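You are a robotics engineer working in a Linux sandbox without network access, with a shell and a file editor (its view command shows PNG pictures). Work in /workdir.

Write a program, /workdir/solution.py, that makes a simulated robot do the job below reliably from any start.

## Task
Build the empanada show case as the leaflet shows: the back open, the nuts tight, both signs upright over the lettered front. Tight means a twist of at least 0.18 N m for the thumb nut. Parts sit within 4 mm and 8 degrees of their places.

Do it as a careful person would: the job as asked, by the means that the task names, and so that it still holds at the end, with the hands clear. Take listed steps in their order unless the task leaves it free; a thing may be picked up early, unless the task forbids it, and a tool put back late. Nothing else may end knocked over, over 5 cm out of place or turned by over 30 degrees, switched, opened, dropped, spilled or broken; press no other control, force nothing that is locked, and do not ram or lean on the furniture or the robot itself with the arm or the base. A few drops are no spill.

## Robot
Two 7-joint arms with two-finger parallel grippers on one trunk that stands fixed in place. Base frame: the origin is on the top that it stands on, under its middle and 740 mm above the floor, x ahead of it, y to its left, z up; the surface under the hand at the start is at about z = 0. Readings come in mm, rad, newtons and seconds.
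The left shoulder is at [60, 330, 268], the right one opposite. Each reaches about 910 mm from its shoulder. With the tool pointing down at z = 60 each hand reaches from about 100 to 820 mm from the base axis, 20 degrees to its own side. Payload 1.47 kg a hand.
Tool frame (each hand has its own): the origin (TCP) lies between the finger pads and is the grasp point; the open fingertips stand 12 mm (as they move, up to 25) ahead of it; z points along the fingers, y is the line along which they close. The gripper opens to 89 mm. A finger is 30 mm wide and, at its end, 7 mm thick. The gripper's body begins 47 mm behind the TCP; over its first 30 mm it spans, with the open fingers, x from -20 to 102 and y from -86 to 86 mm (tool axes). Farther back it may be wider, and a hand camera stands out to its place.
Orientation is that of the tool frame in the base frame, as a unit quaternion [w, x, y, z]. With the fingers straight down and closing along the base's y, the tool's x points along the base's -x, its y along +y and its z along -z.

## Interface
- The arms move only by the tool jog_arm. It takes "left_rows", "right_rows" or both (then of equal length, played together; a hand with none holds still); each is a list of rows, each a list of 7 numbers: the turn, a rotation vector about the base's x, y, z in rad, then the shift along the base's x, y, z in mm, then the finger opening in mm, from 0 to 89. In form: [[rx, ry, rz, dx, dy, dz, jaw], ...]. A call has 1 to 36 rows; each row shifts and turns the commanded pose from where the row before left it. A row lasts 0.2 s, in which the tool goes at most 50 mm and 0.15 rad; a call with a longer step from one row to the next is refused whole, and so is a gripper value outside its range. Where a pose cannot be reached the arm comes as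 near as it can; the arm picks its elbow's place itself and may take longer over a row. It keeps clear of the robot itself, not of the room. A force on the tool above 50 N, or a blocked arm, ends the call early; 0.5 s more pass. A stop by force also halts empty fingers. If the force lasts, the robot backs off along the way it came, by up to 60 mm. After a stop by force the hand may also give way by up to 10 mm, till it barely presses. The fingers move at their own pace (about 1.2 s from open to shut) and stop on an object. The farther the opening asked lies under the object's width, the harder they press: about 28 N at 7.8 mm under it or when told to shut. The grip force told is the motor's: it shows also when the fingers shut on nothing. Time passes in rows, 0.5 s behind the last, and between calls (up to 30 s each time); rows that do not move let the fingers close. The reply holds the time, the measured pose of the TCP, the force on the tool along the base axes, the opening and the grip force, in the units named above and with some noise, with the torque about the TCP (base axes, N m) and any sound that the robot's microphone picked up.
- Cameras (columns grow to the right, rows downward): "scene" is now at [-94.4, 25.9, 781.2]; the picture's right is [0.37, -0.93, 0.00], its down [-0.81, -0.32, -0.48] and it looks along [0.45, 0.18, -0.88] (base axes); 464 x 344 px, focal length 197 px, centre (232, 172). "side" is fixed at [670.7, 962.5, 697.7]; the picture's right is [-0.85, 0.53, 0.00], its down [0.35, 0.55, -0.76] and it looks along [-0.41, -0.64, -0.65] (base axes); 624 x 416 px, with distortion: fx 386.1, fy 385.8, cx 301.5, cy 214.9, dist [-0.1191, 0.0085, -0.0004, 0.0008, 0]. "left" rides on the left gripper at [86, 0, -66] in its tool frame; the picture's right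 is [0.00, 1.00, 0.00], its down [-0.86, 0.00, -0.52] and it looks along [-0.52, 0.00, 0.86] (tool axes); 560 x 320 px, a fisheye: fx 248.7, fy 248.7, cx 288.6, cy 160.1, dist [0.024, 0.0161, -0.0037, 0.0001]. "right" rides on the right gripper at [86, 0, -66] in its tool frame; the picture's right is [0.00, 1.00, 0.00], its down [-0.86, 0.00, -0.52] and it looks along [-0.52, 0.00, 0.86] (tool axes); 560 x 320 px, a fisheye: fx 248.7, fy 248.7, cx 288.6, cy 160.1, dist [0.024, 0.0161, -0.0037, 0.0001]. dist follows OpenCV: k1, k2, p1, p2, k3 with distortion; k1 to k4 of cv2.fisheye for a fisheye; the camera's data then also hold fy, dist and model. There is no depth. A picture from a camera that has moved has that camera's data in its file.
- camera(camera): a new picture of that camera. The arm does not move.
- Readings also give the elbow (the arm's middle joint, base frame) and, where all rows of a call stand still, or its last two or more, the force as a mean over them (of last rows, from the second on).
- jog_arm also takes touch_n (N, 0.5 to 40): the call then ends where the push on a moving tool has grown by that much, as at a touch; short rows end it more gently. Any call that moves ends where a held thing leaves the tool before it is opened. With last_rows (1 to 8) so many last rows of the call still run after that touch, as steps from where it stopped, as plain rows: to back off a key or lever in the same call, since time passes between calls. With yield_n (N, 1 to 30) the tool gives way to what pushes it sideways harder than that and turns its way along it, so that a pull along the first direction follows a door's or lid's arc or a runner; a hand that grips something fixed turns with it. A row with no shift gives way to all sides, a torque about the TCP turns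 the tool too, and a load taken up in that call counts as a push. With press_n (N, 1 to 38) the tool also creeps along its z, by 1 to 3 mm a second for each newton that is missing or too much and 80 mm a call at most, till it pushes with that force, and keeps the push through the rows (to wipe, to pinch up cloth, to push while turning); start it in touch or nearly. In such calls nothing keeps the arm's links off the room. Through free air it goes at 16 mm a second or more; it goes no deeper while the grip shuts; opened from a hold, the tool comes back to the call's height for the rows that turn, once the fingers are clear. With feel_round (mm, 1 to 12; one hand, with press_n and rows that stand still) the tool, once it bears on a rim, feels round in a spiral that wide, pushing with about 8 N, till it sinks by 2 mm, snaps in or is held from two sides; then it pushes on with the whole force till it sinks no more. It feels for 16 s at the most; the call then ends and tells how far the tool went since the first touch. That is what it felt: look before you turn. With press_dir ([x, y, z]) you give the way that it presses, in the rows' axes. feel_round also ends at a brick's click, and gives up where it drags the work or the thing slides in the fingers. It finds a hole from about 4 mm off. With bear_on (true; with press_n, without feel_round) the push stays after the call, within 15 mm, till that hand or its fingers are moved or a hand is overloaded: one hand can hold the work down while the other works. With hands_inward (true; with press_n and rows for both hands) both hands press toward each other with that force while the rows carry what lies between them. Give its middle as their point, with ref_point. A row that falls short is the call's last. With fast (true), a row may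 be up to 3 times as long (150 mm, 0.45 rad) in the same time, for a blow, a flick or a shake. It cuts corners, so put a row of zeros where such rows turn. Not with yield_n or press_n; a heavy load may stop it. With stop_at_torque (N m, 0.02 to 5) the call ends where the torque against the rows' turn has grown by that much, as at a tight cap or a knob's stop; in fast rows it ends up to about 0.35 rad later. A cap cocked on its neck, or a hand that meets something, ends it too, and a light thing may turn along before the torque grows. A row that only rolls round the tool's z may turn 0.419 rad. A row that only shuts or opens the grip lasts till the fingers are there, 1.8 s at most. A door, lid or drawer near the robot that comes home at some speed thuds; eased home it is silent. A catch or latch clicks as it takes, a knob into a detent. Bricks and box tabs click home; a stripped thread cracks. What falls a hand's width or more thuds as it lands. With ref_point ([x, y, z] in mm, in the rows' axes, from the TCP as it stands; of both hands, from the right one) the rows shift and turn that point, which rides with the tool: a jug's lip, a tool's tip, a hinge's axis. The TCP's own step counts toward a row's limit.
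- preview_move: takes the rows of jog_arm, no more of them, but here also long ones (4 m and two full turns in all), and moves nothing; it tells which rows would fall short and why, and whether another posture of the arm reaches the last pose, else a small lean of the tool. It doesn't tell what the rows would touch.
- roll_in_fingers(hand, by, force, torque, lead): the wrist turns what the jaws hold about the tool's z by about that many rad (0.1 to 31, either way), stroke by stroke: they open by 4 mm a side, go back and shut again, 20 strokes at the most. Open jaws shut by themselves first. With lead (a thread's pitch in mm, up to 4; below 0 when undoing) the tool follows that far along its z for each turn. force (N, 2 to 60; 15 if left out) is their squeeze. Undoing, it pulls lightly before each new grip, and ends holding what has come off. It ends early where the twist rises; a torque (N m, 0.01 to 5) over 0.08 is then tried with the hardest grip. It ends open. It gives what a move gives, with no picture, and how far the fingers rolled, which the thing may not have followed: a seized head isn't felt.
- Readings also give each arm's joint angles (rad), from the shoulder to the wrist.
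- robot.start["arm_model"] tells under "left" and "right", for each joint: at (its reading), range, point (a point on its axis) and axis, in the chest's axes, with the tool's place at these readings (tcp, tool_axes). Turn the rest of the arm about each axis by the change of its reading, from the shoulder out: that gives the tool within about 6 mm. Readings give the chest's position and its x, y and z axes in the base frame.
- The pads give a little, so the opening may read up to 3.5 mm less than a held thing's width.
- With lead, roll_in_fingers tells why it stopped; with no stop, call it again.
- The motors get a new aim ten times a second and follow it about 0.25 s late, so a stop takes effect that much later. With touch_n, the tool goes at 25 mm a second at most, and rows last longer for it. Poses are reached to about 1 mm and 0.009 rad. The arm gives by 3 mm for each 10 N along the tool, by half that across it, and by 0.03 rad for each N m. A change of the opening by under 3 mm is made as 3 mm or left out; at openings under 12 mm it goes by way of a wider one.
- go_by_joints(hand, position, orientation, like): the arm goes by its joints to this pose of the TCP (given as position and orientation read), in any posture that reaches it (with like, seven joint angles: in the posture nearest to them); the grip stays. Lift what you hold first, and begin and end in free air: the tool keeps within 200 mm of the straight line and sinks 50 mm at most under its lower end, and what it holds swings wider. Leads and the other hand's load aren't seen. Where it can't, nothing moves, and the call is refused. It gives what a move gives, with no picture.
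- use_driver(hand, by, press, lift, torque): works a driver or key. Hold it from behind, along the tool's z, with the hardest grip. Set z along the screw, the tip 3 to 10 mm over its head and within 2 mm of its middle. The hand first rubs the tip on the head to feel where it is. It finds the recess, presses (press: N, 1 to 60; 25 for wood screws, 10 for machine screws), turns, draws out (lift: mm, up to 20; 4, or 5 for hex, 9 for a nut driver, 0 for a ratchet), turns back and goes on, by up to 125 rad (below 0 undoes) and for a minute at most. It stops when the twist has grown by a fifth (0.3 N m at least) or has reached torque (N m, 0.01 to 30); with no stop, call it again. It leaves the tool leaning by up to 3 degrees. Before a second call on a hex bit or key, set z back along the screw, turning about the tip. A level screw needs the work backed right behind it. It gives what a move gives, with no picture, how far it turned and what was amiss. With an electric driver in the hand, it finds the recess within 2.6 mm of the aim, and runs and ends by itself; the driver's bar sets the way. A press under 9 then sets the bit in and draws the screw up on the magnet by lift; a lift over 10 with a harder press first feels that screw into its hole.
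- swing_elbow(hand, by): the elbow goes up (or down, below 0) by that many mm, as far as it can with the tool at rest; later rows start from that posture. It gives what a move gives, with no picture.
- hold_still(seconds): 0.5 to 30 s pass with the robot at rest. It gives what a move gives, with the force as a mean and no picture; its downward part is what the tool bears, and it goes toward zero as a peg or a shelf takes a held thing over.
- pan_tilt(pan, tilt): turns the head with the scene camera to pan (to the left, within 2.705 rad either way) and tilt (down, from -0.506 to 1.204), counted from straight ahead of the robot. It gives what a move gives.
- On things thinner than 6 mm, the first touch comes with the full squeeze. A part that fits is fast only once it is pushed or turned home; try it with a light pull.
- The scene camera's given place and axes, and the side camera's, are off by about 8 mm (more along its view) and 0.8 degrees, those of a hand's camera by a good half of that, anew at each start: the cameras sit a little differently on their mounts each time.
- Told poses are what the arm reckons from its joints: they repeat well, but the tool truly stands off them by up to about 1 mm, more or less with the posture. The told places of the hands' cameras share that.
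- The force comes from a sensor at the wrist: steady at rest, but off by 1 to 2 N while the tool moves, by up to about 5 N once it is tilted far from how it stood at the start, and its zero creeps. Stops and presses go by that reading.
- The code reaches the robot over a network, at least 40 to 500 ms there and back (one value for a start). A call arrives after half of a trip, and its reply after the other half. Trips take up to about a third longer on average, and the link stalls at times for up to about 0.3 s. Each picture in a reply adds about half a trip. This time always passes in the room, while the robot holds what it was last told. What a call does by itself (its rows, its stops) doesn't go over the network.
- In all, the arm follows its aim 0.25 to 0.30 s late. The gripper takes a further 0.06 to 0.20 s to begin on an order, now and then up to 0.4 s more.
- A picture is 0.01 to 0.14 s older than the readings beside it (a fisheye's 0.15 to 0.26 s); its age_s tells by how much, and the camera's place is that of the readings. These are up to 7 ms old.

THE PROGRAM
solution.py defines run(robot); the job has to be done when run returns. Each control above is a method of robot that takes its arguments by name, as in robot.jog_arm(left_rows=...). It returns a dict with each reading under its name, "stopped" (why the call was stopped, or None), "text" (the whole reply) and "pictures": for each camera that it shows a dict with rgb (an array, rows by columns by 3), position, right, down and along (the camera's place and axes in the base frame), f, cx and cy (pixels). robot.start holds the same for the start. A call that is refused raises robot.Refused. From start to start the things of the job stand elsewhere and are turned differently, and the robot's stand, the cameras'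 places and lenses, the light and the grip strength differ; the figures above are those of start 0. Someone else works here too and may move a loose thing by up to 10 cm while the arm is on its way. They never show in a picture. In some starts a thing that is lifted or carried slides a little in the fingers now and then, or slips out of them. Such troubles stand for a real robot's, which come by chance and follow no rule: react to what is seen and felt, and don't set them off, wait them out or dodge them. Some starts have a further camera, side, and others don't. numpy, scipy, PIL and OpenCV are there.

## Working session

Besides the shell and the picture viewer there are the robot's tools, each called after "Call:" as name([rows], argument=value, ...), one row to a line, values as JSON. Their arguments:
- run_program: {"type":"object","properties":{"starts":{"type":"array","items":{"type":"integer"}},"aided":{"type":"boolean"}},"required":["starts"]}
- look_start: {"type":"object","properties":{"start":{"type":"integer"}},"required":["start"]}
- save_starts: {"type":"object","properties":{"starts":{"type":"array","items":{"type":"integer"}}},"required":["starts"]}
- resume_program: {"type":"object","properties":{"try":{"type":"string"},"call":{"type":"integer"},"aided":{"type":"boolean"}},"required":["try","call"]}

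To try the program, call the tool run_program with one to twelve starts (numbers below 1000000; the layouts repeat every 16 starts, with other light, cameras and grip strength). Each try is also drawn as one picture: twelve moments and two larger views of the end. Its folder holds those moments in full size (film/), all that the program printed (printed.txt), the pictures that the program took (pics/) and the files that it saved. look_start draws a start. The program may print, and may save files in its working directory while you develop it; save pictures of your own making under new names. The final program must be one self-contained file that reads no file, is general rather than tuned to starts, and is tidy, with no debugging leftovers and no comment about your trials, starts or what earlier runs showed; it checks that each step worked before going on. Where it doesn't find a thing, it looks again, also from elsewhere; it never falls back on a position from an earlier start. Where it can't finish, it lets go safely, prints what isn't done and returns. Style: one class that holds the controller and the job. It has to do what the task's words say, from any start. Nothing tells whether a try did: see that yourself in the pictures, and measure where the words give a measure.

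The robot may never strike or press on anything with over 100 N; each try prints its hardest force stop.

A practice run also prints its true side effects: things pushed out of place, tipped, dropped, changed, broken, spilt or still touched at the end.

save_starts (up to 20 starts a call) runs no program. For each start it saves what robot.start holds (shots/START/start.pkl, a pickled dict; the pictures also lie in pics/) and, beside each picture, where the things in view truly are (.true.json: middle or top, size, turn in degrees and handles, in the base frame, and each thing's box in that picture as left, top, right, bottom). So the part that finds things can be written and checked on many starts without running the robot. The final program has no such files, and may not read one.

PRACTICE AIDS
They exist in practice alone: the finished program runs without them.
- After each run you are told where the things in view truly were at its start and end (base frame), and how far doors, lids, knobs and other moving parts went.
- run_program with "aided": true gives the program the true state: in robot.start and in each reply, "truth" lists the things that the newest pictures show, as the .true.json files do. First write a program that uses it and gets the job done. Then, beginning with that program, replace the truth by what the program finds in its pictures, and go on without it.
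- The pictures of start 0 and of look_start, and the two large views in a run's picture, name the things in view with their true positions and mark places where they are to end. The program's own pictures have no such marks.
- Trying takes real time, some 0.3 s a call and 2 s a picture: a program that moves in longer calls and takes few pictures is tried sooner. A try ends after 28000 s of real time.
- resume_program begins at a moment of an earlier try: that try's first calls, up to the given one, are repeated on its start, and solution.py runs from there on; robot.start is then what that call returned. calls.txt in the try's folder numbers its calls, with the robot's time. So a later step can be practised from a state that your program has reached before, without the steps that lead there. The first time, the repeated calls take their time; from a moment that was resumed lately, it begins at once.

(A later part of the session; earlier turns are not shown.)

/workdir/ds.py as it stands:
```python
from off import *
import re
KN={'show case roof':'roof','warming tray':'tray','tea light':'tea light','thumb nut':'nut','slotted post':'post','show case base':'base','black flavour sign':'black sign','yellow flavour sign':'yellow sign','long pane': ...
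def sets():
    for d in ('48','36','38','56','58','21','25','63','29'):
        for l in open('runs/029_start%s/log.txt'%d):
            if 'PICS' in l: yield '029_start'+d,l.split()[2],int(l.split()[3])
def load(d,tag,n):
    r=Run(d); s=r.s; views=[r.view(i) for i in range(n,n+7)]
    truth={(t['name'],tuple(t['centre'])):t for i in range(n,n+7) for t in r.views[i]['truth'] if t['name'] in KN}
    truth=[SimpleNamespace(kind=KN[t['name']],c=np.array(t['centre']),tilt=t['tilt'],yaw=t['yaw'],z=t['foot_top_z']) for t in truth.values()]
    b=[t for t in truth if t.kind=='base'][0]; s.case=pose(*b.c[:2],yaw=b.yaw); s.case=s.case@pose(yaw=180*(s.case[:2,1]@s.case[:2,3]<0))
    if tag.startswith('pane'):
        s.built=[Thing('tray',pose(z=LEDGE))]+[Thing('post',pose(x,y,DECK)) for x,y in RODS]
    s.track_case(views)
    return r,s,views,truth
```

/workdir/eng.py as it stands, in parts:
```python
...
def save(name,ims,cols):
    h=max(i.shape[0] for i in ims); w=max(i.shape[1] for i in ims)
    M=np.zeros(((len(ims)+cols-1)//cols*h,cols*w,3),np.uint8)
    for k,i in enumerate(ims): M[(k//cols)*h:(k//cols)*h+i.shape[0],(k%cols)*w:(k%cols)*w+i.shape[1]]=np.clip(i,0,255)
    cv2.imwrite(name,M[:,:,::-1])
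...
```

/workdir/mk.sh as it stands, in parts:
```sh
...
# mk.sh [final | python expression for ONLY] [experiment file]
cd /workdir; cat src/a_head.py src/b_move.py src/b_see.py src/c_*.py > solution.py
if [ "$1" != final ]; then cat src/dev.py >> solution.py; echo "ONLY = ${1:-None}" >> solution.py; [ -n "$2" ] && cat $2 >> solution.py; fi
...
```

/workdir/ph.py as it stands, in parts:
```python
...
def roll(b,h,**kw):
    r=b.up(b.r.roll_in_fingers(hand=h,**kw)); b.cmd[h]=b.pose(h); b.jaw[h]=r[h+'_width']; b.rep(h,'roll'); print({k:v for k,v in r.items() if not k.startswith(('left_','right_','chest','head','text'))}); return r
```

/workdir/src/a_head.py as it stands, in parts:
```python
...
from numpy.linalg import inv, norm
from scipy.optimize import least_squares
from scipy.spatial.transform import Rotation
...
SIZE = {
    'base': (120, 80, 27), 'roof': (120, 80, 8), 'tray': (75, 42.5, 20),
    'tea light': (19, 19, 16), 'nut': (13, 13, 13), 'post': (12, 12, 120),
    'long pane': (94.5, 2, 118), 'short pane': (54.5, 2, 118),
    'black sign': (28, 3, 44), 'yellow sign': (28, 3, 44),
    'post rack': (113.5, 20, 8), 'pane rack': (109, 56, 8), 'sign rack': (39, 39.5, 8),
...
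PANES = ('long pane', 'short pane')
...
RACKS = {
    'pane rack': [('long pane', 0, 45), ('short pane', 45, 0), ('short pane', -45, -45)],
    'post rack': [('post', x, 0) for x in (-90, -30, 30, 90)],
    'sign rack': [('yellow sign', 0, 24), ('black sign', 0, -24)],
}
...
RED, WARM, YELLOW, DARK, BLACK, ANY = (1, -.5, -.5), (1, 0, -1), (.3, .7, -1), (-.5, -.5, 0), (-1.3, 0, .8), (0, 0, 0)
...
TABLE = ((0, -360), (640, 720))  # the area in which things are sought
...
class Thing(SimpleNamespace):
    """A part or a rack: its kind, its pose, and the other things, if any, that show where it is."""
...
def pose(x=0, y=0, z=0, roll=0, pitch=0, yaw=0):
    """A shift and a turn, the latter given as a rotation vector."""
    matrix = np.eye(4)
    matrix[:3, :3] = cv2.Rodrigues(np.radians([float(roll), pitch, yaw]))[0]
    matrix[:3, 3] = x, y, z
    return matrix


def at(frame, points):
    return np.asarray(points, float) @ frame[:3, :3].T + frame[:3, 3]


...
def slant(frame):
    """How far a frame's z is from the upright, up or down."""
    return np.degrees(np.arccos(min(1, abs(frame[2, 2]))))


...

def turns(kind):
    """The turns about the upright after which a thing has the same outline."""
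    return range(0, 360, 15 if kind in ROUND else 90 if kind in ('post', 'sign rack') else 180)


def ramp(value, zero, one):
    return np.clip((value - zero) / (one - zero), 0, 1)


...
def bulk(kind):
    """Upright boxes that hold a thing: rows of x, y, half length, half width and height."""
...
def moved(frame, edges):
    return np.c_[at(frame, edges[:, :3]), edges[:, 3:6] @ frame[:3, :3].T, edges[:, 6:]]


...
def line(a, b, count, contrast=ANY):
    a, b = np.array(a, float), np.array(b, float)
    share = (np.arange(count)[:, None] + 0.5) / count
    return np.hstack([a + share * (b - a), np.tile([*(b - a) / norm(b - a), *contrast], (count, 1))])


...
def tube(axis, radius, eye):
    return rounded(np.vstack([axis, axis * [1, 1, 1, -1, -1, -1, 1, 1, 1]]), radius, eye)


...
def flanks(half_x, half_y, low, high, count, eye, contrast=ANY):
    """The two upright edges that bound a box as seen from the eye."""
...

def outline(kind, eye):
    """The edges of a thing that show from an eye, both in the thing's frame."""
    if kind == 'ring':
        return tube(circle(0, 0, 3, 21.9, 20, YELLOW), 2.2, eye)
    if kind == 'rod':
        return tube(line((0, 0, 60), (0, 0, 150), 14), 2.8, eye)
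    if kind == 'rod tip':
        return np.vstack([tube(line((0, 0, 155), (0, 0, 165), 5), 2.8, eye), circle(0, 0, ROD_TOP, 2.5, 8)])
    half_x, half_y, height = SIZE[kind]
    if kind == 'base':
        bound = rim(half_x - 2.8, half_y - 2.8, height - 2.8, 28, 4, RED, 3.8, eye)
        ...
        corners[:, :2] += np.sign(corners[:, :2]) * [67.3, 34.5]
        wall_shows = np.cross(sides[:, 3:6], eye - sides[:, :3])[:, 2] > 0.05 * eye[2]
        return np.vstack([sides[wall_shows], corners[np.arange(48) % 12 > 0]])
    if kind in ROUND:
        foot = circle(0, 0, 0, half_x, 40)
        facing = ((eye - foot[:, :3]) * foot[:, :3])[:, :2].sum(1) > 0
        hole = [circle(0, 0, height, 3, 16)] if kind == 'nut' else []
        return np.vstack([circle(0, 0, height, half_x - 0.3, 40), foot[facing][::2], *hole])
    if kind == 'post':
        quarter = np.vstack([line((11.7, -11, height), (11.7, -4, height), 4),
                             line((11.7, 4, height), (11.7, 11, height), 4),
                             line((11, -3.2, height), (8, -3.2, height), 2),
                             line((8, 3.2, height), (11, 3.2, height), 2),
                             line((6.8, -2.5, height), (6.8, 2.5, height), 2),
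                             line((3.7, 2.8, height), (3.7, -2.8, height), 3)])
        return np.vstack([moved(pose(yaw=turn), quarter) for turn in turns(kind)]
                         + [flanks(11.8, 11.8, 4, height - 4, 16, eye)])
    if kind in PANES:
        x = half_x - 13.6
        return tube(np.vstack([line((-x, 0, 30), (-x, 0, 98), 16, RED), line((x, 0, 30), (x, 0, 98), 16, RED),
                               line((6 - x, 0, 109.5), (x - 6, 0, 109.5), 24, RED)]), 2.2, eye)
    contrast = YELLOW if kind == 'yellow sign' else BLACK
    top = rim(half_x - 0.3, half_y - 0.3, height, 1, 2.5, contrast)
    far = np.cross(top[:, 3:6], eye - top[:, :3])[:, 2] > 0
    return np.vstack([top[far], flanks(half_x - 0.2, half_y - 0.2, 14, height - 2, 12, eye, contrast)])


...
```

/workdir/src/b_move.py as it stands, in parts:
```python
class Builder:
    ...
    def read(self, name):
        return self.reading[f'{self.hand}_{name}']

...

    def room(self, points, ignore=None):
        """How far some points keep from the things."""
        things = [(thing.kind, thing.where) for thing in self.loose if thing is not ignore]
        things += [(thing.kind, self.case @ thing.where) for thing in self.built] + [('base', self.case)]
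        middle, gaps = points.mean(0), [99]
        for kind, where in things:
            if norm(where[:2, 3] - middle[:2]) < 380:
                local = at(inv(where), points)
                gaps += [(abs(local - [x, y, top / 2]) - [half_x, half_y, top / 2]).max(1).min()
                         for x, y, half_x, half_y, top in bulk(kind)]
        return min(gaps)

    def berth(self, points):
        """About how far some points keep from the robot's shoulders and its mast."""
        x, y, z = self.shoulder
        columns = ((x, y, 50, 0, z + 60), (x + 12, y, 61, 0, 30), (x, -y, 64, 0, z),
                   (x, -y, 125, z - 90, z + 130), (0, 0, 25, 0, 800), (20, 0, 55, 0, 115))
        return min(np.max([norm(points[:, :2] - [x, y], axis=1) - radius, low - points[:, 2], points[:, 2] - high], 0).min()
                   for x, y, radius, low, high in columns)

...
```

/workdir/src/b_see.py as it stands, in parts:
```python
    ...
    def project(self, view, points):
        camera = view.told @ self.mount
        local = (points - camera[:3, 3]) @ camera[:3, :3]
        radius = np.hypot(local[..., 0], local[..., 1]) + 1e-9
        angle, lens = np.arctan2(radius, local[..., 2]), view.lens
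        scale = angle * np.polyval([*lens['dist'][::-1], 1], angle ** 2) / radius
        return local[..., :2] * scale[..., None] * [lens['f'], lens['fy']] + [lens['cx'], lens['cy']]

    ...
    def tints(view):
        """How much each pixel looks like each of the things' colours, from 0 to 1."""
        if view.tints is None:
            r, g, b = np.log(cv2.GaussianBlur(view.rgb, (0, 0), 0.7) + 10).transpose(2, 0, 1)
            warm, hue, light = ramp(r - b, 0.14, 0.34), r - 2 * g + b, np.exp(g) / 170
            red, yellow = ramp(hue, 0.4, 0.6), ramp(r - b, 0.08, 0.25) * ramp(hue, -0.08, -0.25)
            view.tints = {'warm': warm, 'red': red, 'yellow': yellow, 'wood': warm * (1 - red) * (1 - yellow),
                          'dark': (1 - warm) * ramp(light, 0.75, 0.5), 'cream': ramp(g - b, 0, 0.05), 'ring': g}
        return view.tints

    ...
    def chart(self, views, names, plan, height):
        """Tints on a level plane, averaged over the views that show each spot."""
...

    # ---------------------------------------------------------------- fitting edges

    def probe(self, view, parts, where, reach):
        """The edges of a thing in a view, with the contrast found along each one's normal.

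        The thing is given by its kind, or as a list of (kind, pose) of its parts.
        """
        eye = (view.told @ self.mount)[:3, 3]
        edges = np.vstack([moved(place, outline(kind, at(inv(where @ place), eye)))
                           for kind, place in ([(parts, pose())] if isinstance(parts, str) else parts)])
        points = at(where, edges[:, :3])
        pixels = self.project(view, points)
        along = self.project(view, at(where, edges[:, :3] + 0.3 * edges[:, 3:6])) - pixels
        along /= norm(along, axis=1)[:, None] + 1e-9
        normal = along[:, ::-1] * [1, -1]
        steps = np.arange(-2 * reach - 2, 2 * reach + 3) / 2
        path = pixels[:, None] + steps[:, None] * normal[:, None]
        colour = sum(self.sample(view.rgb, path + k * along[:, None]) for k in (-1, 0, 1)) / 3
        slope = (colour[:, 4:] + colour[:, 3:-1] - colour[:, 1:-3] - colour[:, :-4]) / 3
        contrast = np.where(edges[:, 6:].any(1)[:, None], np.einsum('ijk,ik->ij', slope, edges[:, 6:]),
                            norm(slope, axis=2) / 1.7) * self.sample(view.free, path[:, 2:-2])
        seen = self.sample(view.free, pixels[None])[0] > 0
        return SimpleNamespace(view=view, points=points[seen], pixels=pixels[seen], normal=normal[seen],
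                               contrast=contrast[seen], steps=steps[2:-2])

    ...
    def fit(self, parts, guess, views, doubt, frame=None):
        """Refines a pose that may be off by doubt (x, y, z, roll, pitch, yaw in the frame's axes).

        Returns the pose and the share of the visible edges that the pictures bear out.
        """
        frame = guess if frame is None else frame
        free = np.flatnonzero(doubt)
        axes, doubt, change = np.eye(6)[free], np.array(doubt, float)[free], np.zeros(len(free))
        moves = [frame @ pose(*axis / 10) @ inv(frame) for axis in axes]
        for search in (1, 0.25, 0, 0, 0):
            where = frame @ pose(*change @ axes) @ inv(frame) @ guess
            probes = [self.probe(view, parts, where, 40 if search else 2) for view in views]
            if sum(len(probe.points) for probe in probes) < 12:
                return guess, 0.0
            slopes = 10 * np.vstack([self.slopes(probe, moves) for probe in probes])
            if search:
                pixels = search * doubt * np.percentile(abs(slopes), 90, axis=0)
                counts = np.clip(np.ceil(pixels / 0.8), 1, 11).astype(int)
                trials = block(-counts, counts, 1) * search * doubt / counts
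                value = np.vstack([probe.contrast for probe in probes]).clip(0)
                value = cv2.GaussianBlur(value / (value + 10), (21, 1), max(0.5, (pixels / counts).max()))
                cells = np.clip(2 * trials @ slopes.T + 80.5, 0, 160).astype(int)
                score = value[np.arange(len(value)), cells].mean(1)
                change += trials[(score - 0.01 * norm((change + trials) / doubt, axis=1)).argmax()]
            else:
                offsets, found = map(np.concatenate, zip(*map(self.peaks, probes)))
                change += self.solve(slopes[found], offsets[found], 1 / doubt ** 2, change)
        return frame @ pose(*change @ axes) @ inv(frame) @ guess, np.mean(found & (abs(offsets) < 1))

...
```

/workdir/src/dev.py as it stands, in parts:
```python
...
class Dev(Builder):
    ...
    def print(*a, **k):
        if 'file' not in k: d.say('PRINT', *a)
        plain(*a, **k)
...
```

```bash
cd /workdir && python3 - <<'E'
import re
s=open('src/a_head.py').read()
s=s.replace('''def outline(kind, eye):
    """The edges of a thing that show from an eye, both in the thing's frame."""
''','''def silhouette(kind, eye, contrast):
    """The edges that bound a box-shaped thing as seen from the eye."""
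    edges = []
    for shift in range(3):
        frame = pose(z=SIZE[kind][2] / 2)
        frame[:3, :3] = np.roll(np.eye(3), shift, 1)
        a, b, c = np.roll(halves(kind), shift)
        edges.append(moved(frame, flanks(a, b, -0.9 * c, 0.9 * c, int(c / 3) + 1, at(inv(frame), eye), contrast)))
    return np.vstack(edges)


def outline(kind, eye, fallen):
    """The edges of a thing that show from an eye, both in the thing's frame."""
''')
s=s.replace('''    if kind == 'post':
        quarter''','''    if kind == 'post' and fallen:
        slot = np.vstack([line((12, y, 5), (12, y, height - 5), 8) for y in (-3.2, 3.2)])
        return np.vstack([moved(pose(yaw=turn), slot) for turn in turns(kind) if at(pose(yaw=-turn), eye)[0] > 0.4 * norm(eye[:2])]
                         + [silhouette(kind, eye, ANY)])
    if kind == 'post':
        quarter''')
s=s.replace('''        x = half_x - 13.6
        return tube(np.vstack([line((-x, 0, 30), (-x, 0, 98), 16, RED), line((x, 0, 30), (x, 0, 98), 16, RED),
                               line((6 - x, 0, 109.5), (x - 6, 0, 109.5), 24, RED)]), 2.2, eye)
    contrast = YELLOW if kind == 'yellow sign' else BLACK
''','''        return tube(trim(kind)[:None if fallen else -24], 2.2, eye)
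    contrast = YELLOW if kind == 'yellow sign' else BLACK
    if fallen:
        return silhouette(kind, eye, contrast)
''')
s=s.replace('''def silhouette(kind''','''def trim(kind):
    """The red lines on a pane: left, right, top and bottom."""
    x = SIZE[kind][0] - 13.6
    return np.vstack([line((side, 0, 20), (side, 0, 98), 16, RED) for side in (-x, x)]
                     + [line((6 - x, 0, z), (x - 6, 0, z), 24, RED) for z in (109.5, 8.5)])


def silhouette(kind''')
s=s.replace('''def turns(kind):''','''def halves(kind):
    return np.multiply(SIZE[kind], (1, 1, 0.5))


def flipped(kind, where):
    """The pose of a thing turned upside down in its place."""
    return where @ pose(z=SIZE[kind][2], roll=180)


def turns(kind):''')
s+='''

def cloud(kind):
    """How a thing looks in space: its tint, and points about its middle that have that tint and that have not."""
    if kind in PANES:
        inside = trim(kind)[::2, :3] - [0, 0, halves(kind)[2]]
        return 'trim', inside, np.vstack([inside[::2] * 0.75, inside[1::2] * 1.25])
    points = np.random.default_rng(0).uniform(-halves(kind) - 14, halves(kind) + 14, (3000, 3))
    beyond = (abs(points) - halves(kind)).max(1)
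    return {'post': 'metal', 'black sign': 'black'}.get(kind, 'yellow'), points[beyond < 0][:40], points[beyond > 5][:80]
'''
open('src/a_head.py','w').write(s)
s=open('src/b_see.py').read()
s=s.replace("outline(kind, at(inv(where @ place), eye)))","outline(kind, at(inv(where @ place), eye), slant(where) > 20))")
s=s.replace("""'cream': ramp(g - b, 0, 0.05), 'ring': g}
""","""'cream': ramp(g - b, 0, 0.05), 'ring': g,
                          'black': (1 - warm) * ramp(light, 0.55, 0.35),
                          'trim': ramp(cv2.morphologyEx(r - g, cv2.MORPH_TOPHAT, np.ones((7, 7))), 0.04, 0.16) * ramp(hue, 0.05, 0.2),
                          'metal': (1 - warm) * ramp(abs(g - cv2.morphologyEx(cv2.morphologyEx(g, cv2.MORPH_CLOSE, np.ones((25, 25))), cv2.MORPH_OPEN, np.ones((25, 25)))), 0.1, 0.3)}
""")
s=s.replace('''    # ---------------------------------------------------------------- fitting edges
''','''    def rummage(self, kind, views, area, count):
        """The best poses for a thing that may lie in any way in an area, as (score, pose)."""
        tint, inside, around = cloud(kind)
        cell, floor, chance = 4, -16, np.random.default_rng(0)
        plan = np.dstack(np.meshgrid(*(np.arange(low, high, cell) for low, high in zip(*area)), indexing='ij'))
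        space = np.dstack([self.chart(views, [tint], plan, height)[tint] for height in range(floor, 280, cell)])
        origin = np.r_[area[0], floor]
        cells = np.argwhere(space > 0.3)
        known = self.gaps(origin + cell * cells) < 0
        space[tuple(cells[known].T)] = 0
        cells, space = cells[~known], np.pad(gaussian_filter(space ** 2, 0.7), (0, 1))
        points = np.vstack([inside, around]) / cell
        weights = np.r_[np.full(len(inside), 1 / len(inside)), np.full(len(around), -1 / len(around))]

        def rate(middles, turnings):
            where = np.round(middles[:, :, None] + turnings.as_matrix() @ points.T).astype(int)
            return space[tuple(np.clip(where, -1, np.array(space.shape)[:, None] - 1).transpose(1, 0, 2))] @ weights

        if not len(cells):
            return []
        odds = space[tuple(cells.T)] ** 2
        turnings = Rotation.random(60000, random_state=0)
        middles = chance.choice(cells, 60000, p=odds / odds.sum()) - turnings.apply(chance.choice(inside, 60000) / cell)
        scores = rate(middles, turnings)
        for keep in np.geomspace(3000, 300, 300).astype(int):
            best = np.argsort(-scores)[:keep]
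            middles, turnings, scores = middles[best], turnings[best], scores[best]
            step = np.exp(chance.uniform(-1.5, 1.5, (keep, 1)))
            shifted = middles + step * chance.normal(0, 0.6, (keep, 3))
            turned = turnings * Rotation.from_rotvec(step * chance.normal(0, 0.05, (keep, 3)))
            rated = rate(shifted, turned)
            gain = rated > scores
            middles[gain], turnings[gain], scores[gain] = shifted[gain], turned[gain], rated[gain]
        found = []
        for k in np.argsort(-scores):
            where = pose(*origin + cell * middles[k], *turnings[k].as_rotvec(degrees=True))
            if len(found) < count and all(norm(where[:3, 3] - other[:3, 3]) > 15 for _, other in found):
                found.append((scores[k], where))
        return [(score, where @ pose(z=-halves(kind)[2])) for score, where in found]

    # ---------------------------------------------------------------- fitting edges
''')
s=s.replace("counts = np.clip(np.ceil(pixels / 0.8), 1, 11).astype(int)","counts = np.clip(np.ceil(pixels / 0.8), 1, 11 if len(free) < 4 else 2).astype(int)")
open('src/b_see.py','w').write(s)
s=open('src/b_move.py').read()
a=s.index('    def room('); b=s.index('    def berth(')
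s=s[:a]+'''    def gaps(self, points, ignore=None):
        """How far each of some points keeps from the things."""
        things = [(thing.kind, thing.where) for thing in self.loose if thing is not ignore]
        things += [(thing.kind, self.case @ thing.where) for thing in self.built] + [('base', self.case)]
        gaps = np.full(len(points), 99.0)
        for kind, where in things:
            if norm(np.clip(where[:3, 3], points.min(0), points.max(0)) - where[:3, 3]) < 250:
                local = at(inv(where), points)
                for x, y, half_x, half_y, top in bulk(kind):
                    gaps = np.minimum(gaps, (abs(local - [x, y, top / 2]) - [half_x, half_y, top / 2]).max(1))
        return gaps

    def room(self, points, ignore=None):
        return self.gaps(points, ignore).min()

'''+s[b:]
open('src/b_move.py','w').write(s)
s=open('src/a_head.py').read()
s=s.replace("from scipy.optimize","from scipy.ndimage import gaussian_filter\nfrom scipy.optimize")
open('src/a_head.py','w').write(s)
E
cat > t2.py <<'E'
from ds import *
stock=pickle.load(open('stock.pkl','rb'))
kinds=sys.argv[1].split(','); res={}
for d,tag,n in sets():
    if (tag.startswith('pane'))!=('pane' in sys.argv[1]) or (tag=='small')!=('sign' in sys.argv[1]): continue
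    r,s,views,truth=load(d,tag,n)
    s.loose=[Thing(k,w) for k,w in stock[d,tag]]
    s.loose=[t for t in s.loose if t.kind in RACKS or t.kind=='nut' or any(norm(u.c[:2]-t.where[:2,3])<6 for u in truth if u.kind==t.kind)]
    for kind in kinds:
        T=[u for u in truth if u.kind==kind and not any(t.kind==kind and norm(u.c[:2]-t.where[:2,3])<6 for t in s.loose)]
        if not T: continue
        t0=time.time(); F=s.rummage(kind,views,TABLE,8); res[d,tag,kind]=F
        print(d[9:],tag,kind,'%.0fs'%(time.time()-t0),'truth',[(tuple(u.c.astype(int).tolist()),u.tilt) for u in T])
        for sc,w in F:
            c=at(w,[0,0,halves(kind)[2]]); e=min(norm(u.c-c) for u in T)
            print('    %.2f'%sc,c.astype(int),'slant %.0f'%slant(w),'err %.0f'%e if e<30 else '',end=';')
        print(flush=True)
pickle.dump(res,open('rum_%s.pkl'%kinds[0][-4:],'wb'))
E
(python3 t2.py 'short pane,long pane' > o0 2>&1 &) ; python3 t2.py 'black sign,yellow sign' > o1 2>&1; sleep 20; cat o0 o1
```

```text
21 pane short pane 12s truth [((253, 347, 15), 90)]
    0.47 [252 346  15] slant 88 err 1;    0.27 [590 143 181] slant 58 ;    0.25 [574 179 223] slant 2 ;    0.24 [240 358  14] slant 89 err 17;    0.24 [548 -40 234] slant 87 ;    0.23 [598 -99 198] slant 83 ;    0.23 [581 195 218] slant 12 ;    0.23 [249 346  -3] slant 66 err 19;
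21 panes short pane 11s truth [((414, 120, 86), 10), ((253, 347, 15), 90)]
    0.48 [252 346  15] slant 89 err 1;    0.43 [218 503  28] slant 89 ;    0.36 [192 577  28] slant 90 ;    0.33 [210 526  29] slant 87 ;    0.31 [200 555  29] slant 89 ;    0.29 [224 498  47] slant 66 ;    0.26 [573 183 224] slant 2 ;    0.26 [224 489  30] slant 77 ;
21 panes long pane 11s truth [((206, 542, 28), 90)]
    0.48 [205 541  27] slant 90 err 1;    0.26 [225 375  14] slant 90 ;    0.25 [194 575  30] slant 88 ;    0.25 [205 537  45] slant 73 err 18;    0.23 [205 552   5] slant 63 err 25;    0.23 [212 525  35] slant 81 err 19;    0.22 [222 492  28] slant 90 ;    0.22 [204 534   4] slant 88 err 25;
25 pane short pane 10s truth [((211, 487, 67), 0), ((524, 557, 21), 101)]
    0.39 [523 557  19] slant 80 err 2;    0.25 [602 -89 153] slant 49 ;    0.24 [594 138 174] slant 54 ;    0.24 [587 -84 163] slant 47 ;    0.24 [ 609 -101  190] slant 82 ;    0.23 [603 130 164] slant 53 ;    0.22 [513 556  63] slant 42 ;    0.22 [611 -98 143] slant 46 ;
25 panes short pane 9s truth [((457, -33, 13), 80), ((524, 557, 21), 101)]
    0.37 [524 557  19] slant 79 err 2;    0.25 [591 142 178] slant 58 ;    0.24 [585 -75 168] slant 58 ;    0.24 [607 -87 150] slant 49 ;    0.22 [ 607 -102  194] slant 84 ;    0.22 [513 556  64] slant 41 ;    0.21 [521 570  12] slant 73 err 16;    0.21 [456 -33  15] slant 81 err 2;
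25 panes long pane 9s truth [((340, 244, 188), 15)]
    0.22 [550 585  16] slant 80 ;    0.19 [571 -70 177] slant 54 ;    0.17 [ 567 -116  210] slant 84 ;    0.17 [616 126 154] slant 55 ;    0.17 [603 -88 153] slant 46 ;    0.17 [565  17 217] slant 51 ;    0.17 [591 -24 195] slant 62 ;    0.16 [559 -92 163] slant 32 ;
63 pane short pane 12s truth [((410, 320, 86), 0)]
    0.29 [607 -67 174] slant 84 ;    0.28 [ 595 -160  179] slant 77 ;    0.26 [585 -67 175] slant 85 ;    0.25 [597 -66 163] slant 88 ;    0.24 [581 175 216] slant 4 ;    0.24 [623 -68 155] slant 89 ;    0.23 [578  -5 128] slant 42 ;    0.23 [569 201 226] slant 2 ;
63 panes short pane 11s truth [((351, 106, 82), 90), ((410, 320, 86), 0)]
    0.27 [ 594 -160  180] slant 77 ;    0.27 [608 -66 171] slant 76 ;    0.26 [620 -68 160] slant 80 ;    0.26 [570 176 225] slant 2 ;    0.26 [ 606 -167  173] slant 77 ;    0.25 [583  -7 122] slant 50 ;    0.23 [588 166 212] slant 29 ;    0.23 [597 181 219] slant 35 ;
63 panes long pane 10s truth [((328, 367, 56), 21)]
    0.20 [582 -64 175] slant 86 ;    0.20 [ 608 -170  170] slant 76 ;    0.19 [595 -93 177] slant 58 ;    0.19 [ 605 -102  167] slant 53 ;    0.19 [599 -84 208] slant 77 ;    0.19 [599 -60 174] slant 71 ;    0.18 [ 551 -188  145] slant 43 ;    0.17 [614 -67 167] slant 83 ;
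29 pane short pane 10s truth [((360, 361, 47), 40)]
    0.29 [616 157 152] slant 55 ;    0.29 [595 -72 193] slant 89 ;    0.27 [583 -68 201] slant 90 ;    0.26 [586 152 188] slant 57 ;    0.25 [593 166 174] slant 62 ;    0.25 [621 188 182] slant 16 ;    0.23 [601 141 172] slant 49 ;    0.23 [604 190 196] slant 13 ;
29 panes short pane 9s truth [((355, 110, 86), 0), ((368, 355, 47), 40)]
    0.36 [420 434  44] slant 64 ;    0.28 [602 -74 186] slant 90 ;    0.27 [589 128 176] slant 60 ;    0.27 [613 160 156] slant 57 ;    0.25 [409 426  55] slant 83 ;    0.25 [619 187 183] slant 18 ;    0.25 [574 -62 204] slant 83 ;    0.25 [595 158 170] slant 63 ;
48 small black sign 13s truth [((280, 141, 3), 90)]
    0.66 [  1 -19  40] slant 74 ;    0.65 [ 17 -10  55] slant 70 ;    0.63 [  1 -12  62] slant 40 ;    0.62 [ 21 -20  43] slant 57 ;    0.61 [ 17 -34 266] slant 65 ;    0.61 [114  21 248] slant 79 ;    0.61 [ 6  6 56] slant 74 ;    0.60 [ 23 -25  57] slant 43 ;
48 small yellow sign 11s truth [((325, 30, 3), 90)]
    0.75 [324  30  -5] slant 61 err 8;    0.69 [323  25  10] slant 85 err 9;    0.68 [327  40   8] slant 66 err 12;
36 small black sign 11s truth [((264, 208, 3), 90)]
    0.71 [272 205   4] slant 18 err 9;    0.66 [ 1 -5 37] slant 61 ;    0.64 [ 4  3 49] slant 76 ;    0.63 [  2 -20  25] slant 38 ;    0.63 [ 16 -10  56] slant 56 ;    0.62 [115  16 248] slant 83 ;    0.62 [  1 -19  46] slant 80 ;    0.60 [ 21 -13  38] slant 74 ;
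36 small yellow sign 11s truth [((236, 117, 22), 0)]
    0.66 [230 119  26] slant 8 err 7;    0.65 [618 187 139] slant 50 ;    0.62 [625 185 184] slant 30 ;
38 small black sign 10s truth [((326, 182, 49), 172)]
    0.64 [  3 -24  33] slant 40 ;    0.63 [  1 -16  48] slant 54 ;    0.62 [ 613 -260  103] slant 74 ;    0.62 [ 3  6 58] slant 64 ;    0.60 [  9 -33 257] slant 29 ;    0.60 [ 5 -1 44] slant 69 ;    0.60 [ 17 -13  51] slant 71 ;    0.59 [  0 -11  64] slant 38 ;
38 small yellow sign 9s truth [((294, -25, 3), 90)]
    0.78 [296 -27  -5] slant 63 err 9;    0.72 [297 -20   7] slant 57 err 7;
56 small black sign 11s truth [((271, 108, 3), 90)]
    0.65 [  5 -19  53] slant 61 ;    0.64 [ 6  6 50] slant 81 ;    0.63 [ 21 -10  56] slant 86 ;    0.63 [117  24 249] slant 87 ;    0.62 [ 4 -5 74] slant 42 ;    0.62 [ 22 -26  81] slant 56 ;    0.60 [17 10 61] slant 87 ;    0.59 [ 17 -21  66] slant 81 ;
58 small black sign 11s truth [((357, 434, 10), 107)]
    0.66 [ 17 -12  52] slant 69 ;    0.66 [  5 -18  43] slant 20 ;    0.65 [ 17 -33 266] slant 63 ;    0.64 [ 3  5 43] slant 90 ;    0.62 [ 24 -25  56] slant 61 ;    0.61 [18  4 55] slant 76 ;    0.60 [ 4 -1 64] slant 53 ;    0.60 [113  25 245] slant 77 ;
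58 small yellow sign 10s truth [((260, 51, 22), 0)]
    0.65 [260  50  27] slant 83 err 5;    0.57 [625 141 189] slant 30 ;    0.54 [564 166 240] slant 59 ;    0.52 [620 126 194] slant 58 ;    0.52 [614 154 191] slant 88 ;
```

```bash
cd /workdir && cat > t.py <<'E'
from ds import *
ims=[]
for d,tag,n,c in (('029_start63','panes',50,(328,367,56)),('029_start29','pane',55,(360,361,47)),('029_start25','panes',60,(340,244,188)),('029_start21','panes',49,(414,120,86))):
    r,s,views,truth=load(d,tag,n); a=[];b=[]
    for v in views:
        p=s.project(v,np.array([c],float))[0]
        cr=lambda im:cv2.resize(cv2.getRectSubPix(np.float32(im),(150,150),tuple(map(float,p))),(240,240),interpolation=cv2.INTER_CUBIC)[::-1,::-1]
        a.append(cr(v.rgb*1.2)); b.append(cr(np.dstack([s.tints(v)['trim'],0.2*(1-v.free),0.2*(1-v.free)])*255))
    ims+=a+b
save('v/a.png',ims,7)
E
python3 t.py
```

```text
(no output)
```

View /workdir/v/a.png

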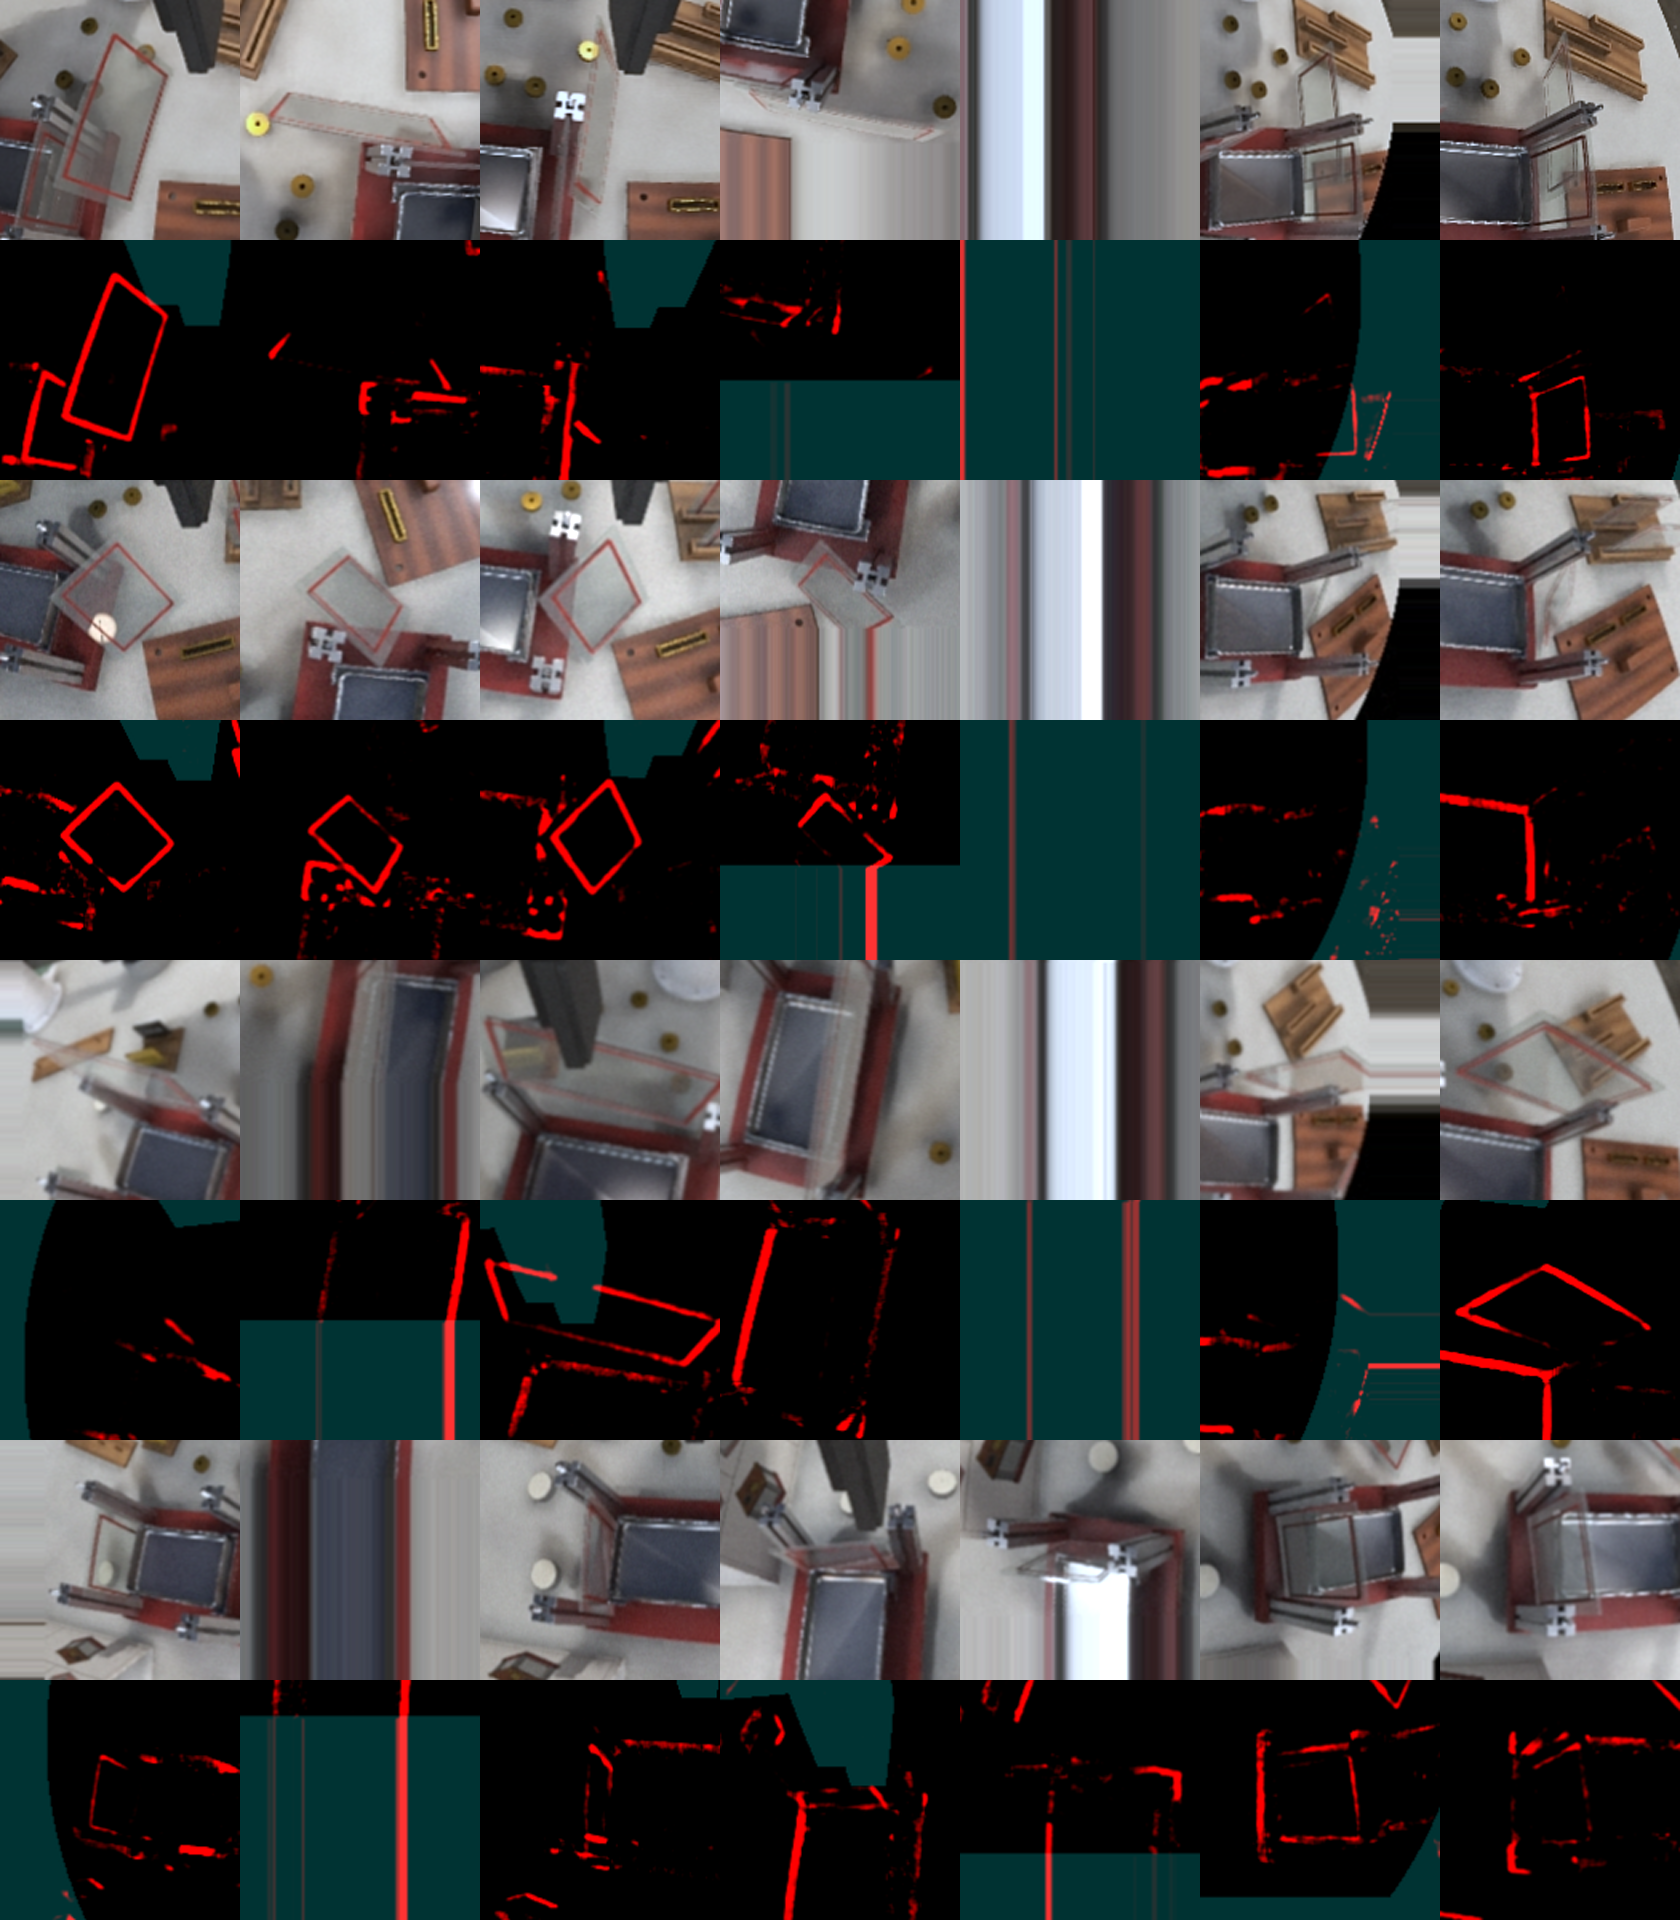

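```bash
cd /workdir && ./lg runs/029_start29/log.txt | grep -n -E "HELD|in hand|PRINT|=====" | sed -n 14,60p | cut -c1-150; python3 - <<'E'
import json,glob
for n in range(16):
    seen={}
    for f in glob.glob('/workdir/shots/%d/**/*.true.json'%n,recursive=True):
        d=json.load(open(f)); T=d['things'] if isinstance(d,dict) else d
        for t in T: seen[t['name']]=t
    if n==0: print(list(seen))
    for k,t in seen.items():
        if 'leaf' in k or 'sheet' in k or 'instr' in k: print(n,k,t['centre'],t.get('size'),t['yaw'],t['tilt'],t['foot_top_z'])
E
```

```text
94: 196.8 truth in hand [-0.5 -0.9 24.6] tilt 0
95: 196.8 fit#66 post v24 q0.59 [416. 101.6] d [2.2] HELD 
97: 199.5 truth in hand [-0.6 0. 22.8] tilt 0
98: 199.5 fit#67 post v25 q0.54 [415.9 101.4] d [4.3] HELD 
101: 203.0 truth in hand [-0.5 -0.3 23. ] tilt 0
102: 203.0 fit#68 post v26 q0.56 [415.4 103. ] d [1.2] HELD 
105: 206.7 truth in hand [-0.1 -0.2 20.3] tilt 0
106: 206.7 fit#69 post v27 q0.53 [415.6 102.4] d [5.6] HELD 
109: 210.4 truth in hand [0.3 -0.2 21.9] tilt 0
110: 210.4 fit#70 post v28 q0.63 [415.5 102.7] d [2.4] HELD 
113: 214.1 truth in hand [-0.1 -0.8 20.2] tilt 0
114: 214.1 fit#71 post v29 q0.56 [414.7 103.8] d [3.6] HELD 
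117: 218.0 truth in hand [-0.9 -0.8 19.5] tilt 0
118: 218.0 fit#72 post v30 q0.60 [416.2 100.8] d [10.3] HELD 
119: 218.0 PRINT post: the post would not go home
123: 222.3 truth in hand [-0.6 -0.2 25.5] tilt 0
124: 222.3 fit#73 post v31 q0.31 [415.8 102.4] d [9.6] HELD 
129: 232.5 truth in hand [-0. -0.5 26.1] tilt 0
130: 232.5 fit#75 post v32 q0.57 [416.4 102.1] d [0.4] HELD 
132: 235.2 truth in hand [-0. -0.4 22.5] tilt 0
133: 235.2 fit#76 post v33 q0.55 [416.6 102.1] d [4.1] HELD 
136: 238.9 truth in hand [-0.5 -0. 22.6] tilt 1
137: 238.9 fit#77 post v34 q0.57 [415.5 102.8] d [3.5] HELD 
140: 242.7 truth in hand [-0.5 -1. 21.8] tilt 1
141: 242.7 fit#78 post v35 q0.58 [415.5 103.1] d [2.] HELD 
144: 246.5 truth in hand [-0.4 -0.1 19.9] tilt 1
145: 246.5 fit#79 post v36 q0.62 [415.5 103. ] d [4.8] HELD 
148: 250.1 truth in hand [0.1 -0.4 20.9] tilt 1
149: 250.1 fit#80 post v37 q0.56 [415.1 103.9] d [3.1] HELD 
152: 253.8 truth in hand [-0. -0.2 19.8] tilt 1
153: 253.8 fit#81 post v38 q0.59 [417.1 101.7] d [5.1] HELD 
154: 253.8 PRINT post: the post would not go home
158: 258.1 truth in hand [-0. 0.4 21.1] tilt 0
159: 258.1 fit#82 post v39 q0.54 [416.6 102.8] d [-6.8] HELD 
165: 269.9 truth in hand [-0. -0.2 10.1] tilt 0
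166: 269.9 fit#84 post v40 q0.81 [416.9 102. ] d [-4.9] HELD 
172: 275.1 ===== post [-102. 62.]
185: 297.8 truth in hand [0.5 -0.8 -0. ] tilt 0
186: 297.8 fit#89 post v44 q0.61 [443.3 304.8] d [4.4] HELD 
197: 315.6 ===== post [-102. -62.]
212: 341.6 truth in hand [0.8 -0.5 -0.3] tilt 0
213: 341.6 fit#95 post v48 q0.35 [300.4 -150.6] d [8.7] HELD 
231: 374.2 truth in hand [1.2 -0.6 -0.1] tilt 0
232: 374.2 fit#98 post v51 q0.80 [320.4 321.3] d [4.6] HELD 
243: 391.0 ===== drop short pane
283: 440.9 ===== drop short pane
296: 462.4 truth in hand [0.5 -0.3 0.3] tilt 0
['show case base', 'tea light', 'warming tray', 'slotted post', 'long pane', 'short pane', 'show case roof', 'black flavour sign', 'yellow flavour sign', 'thumb nut']
```

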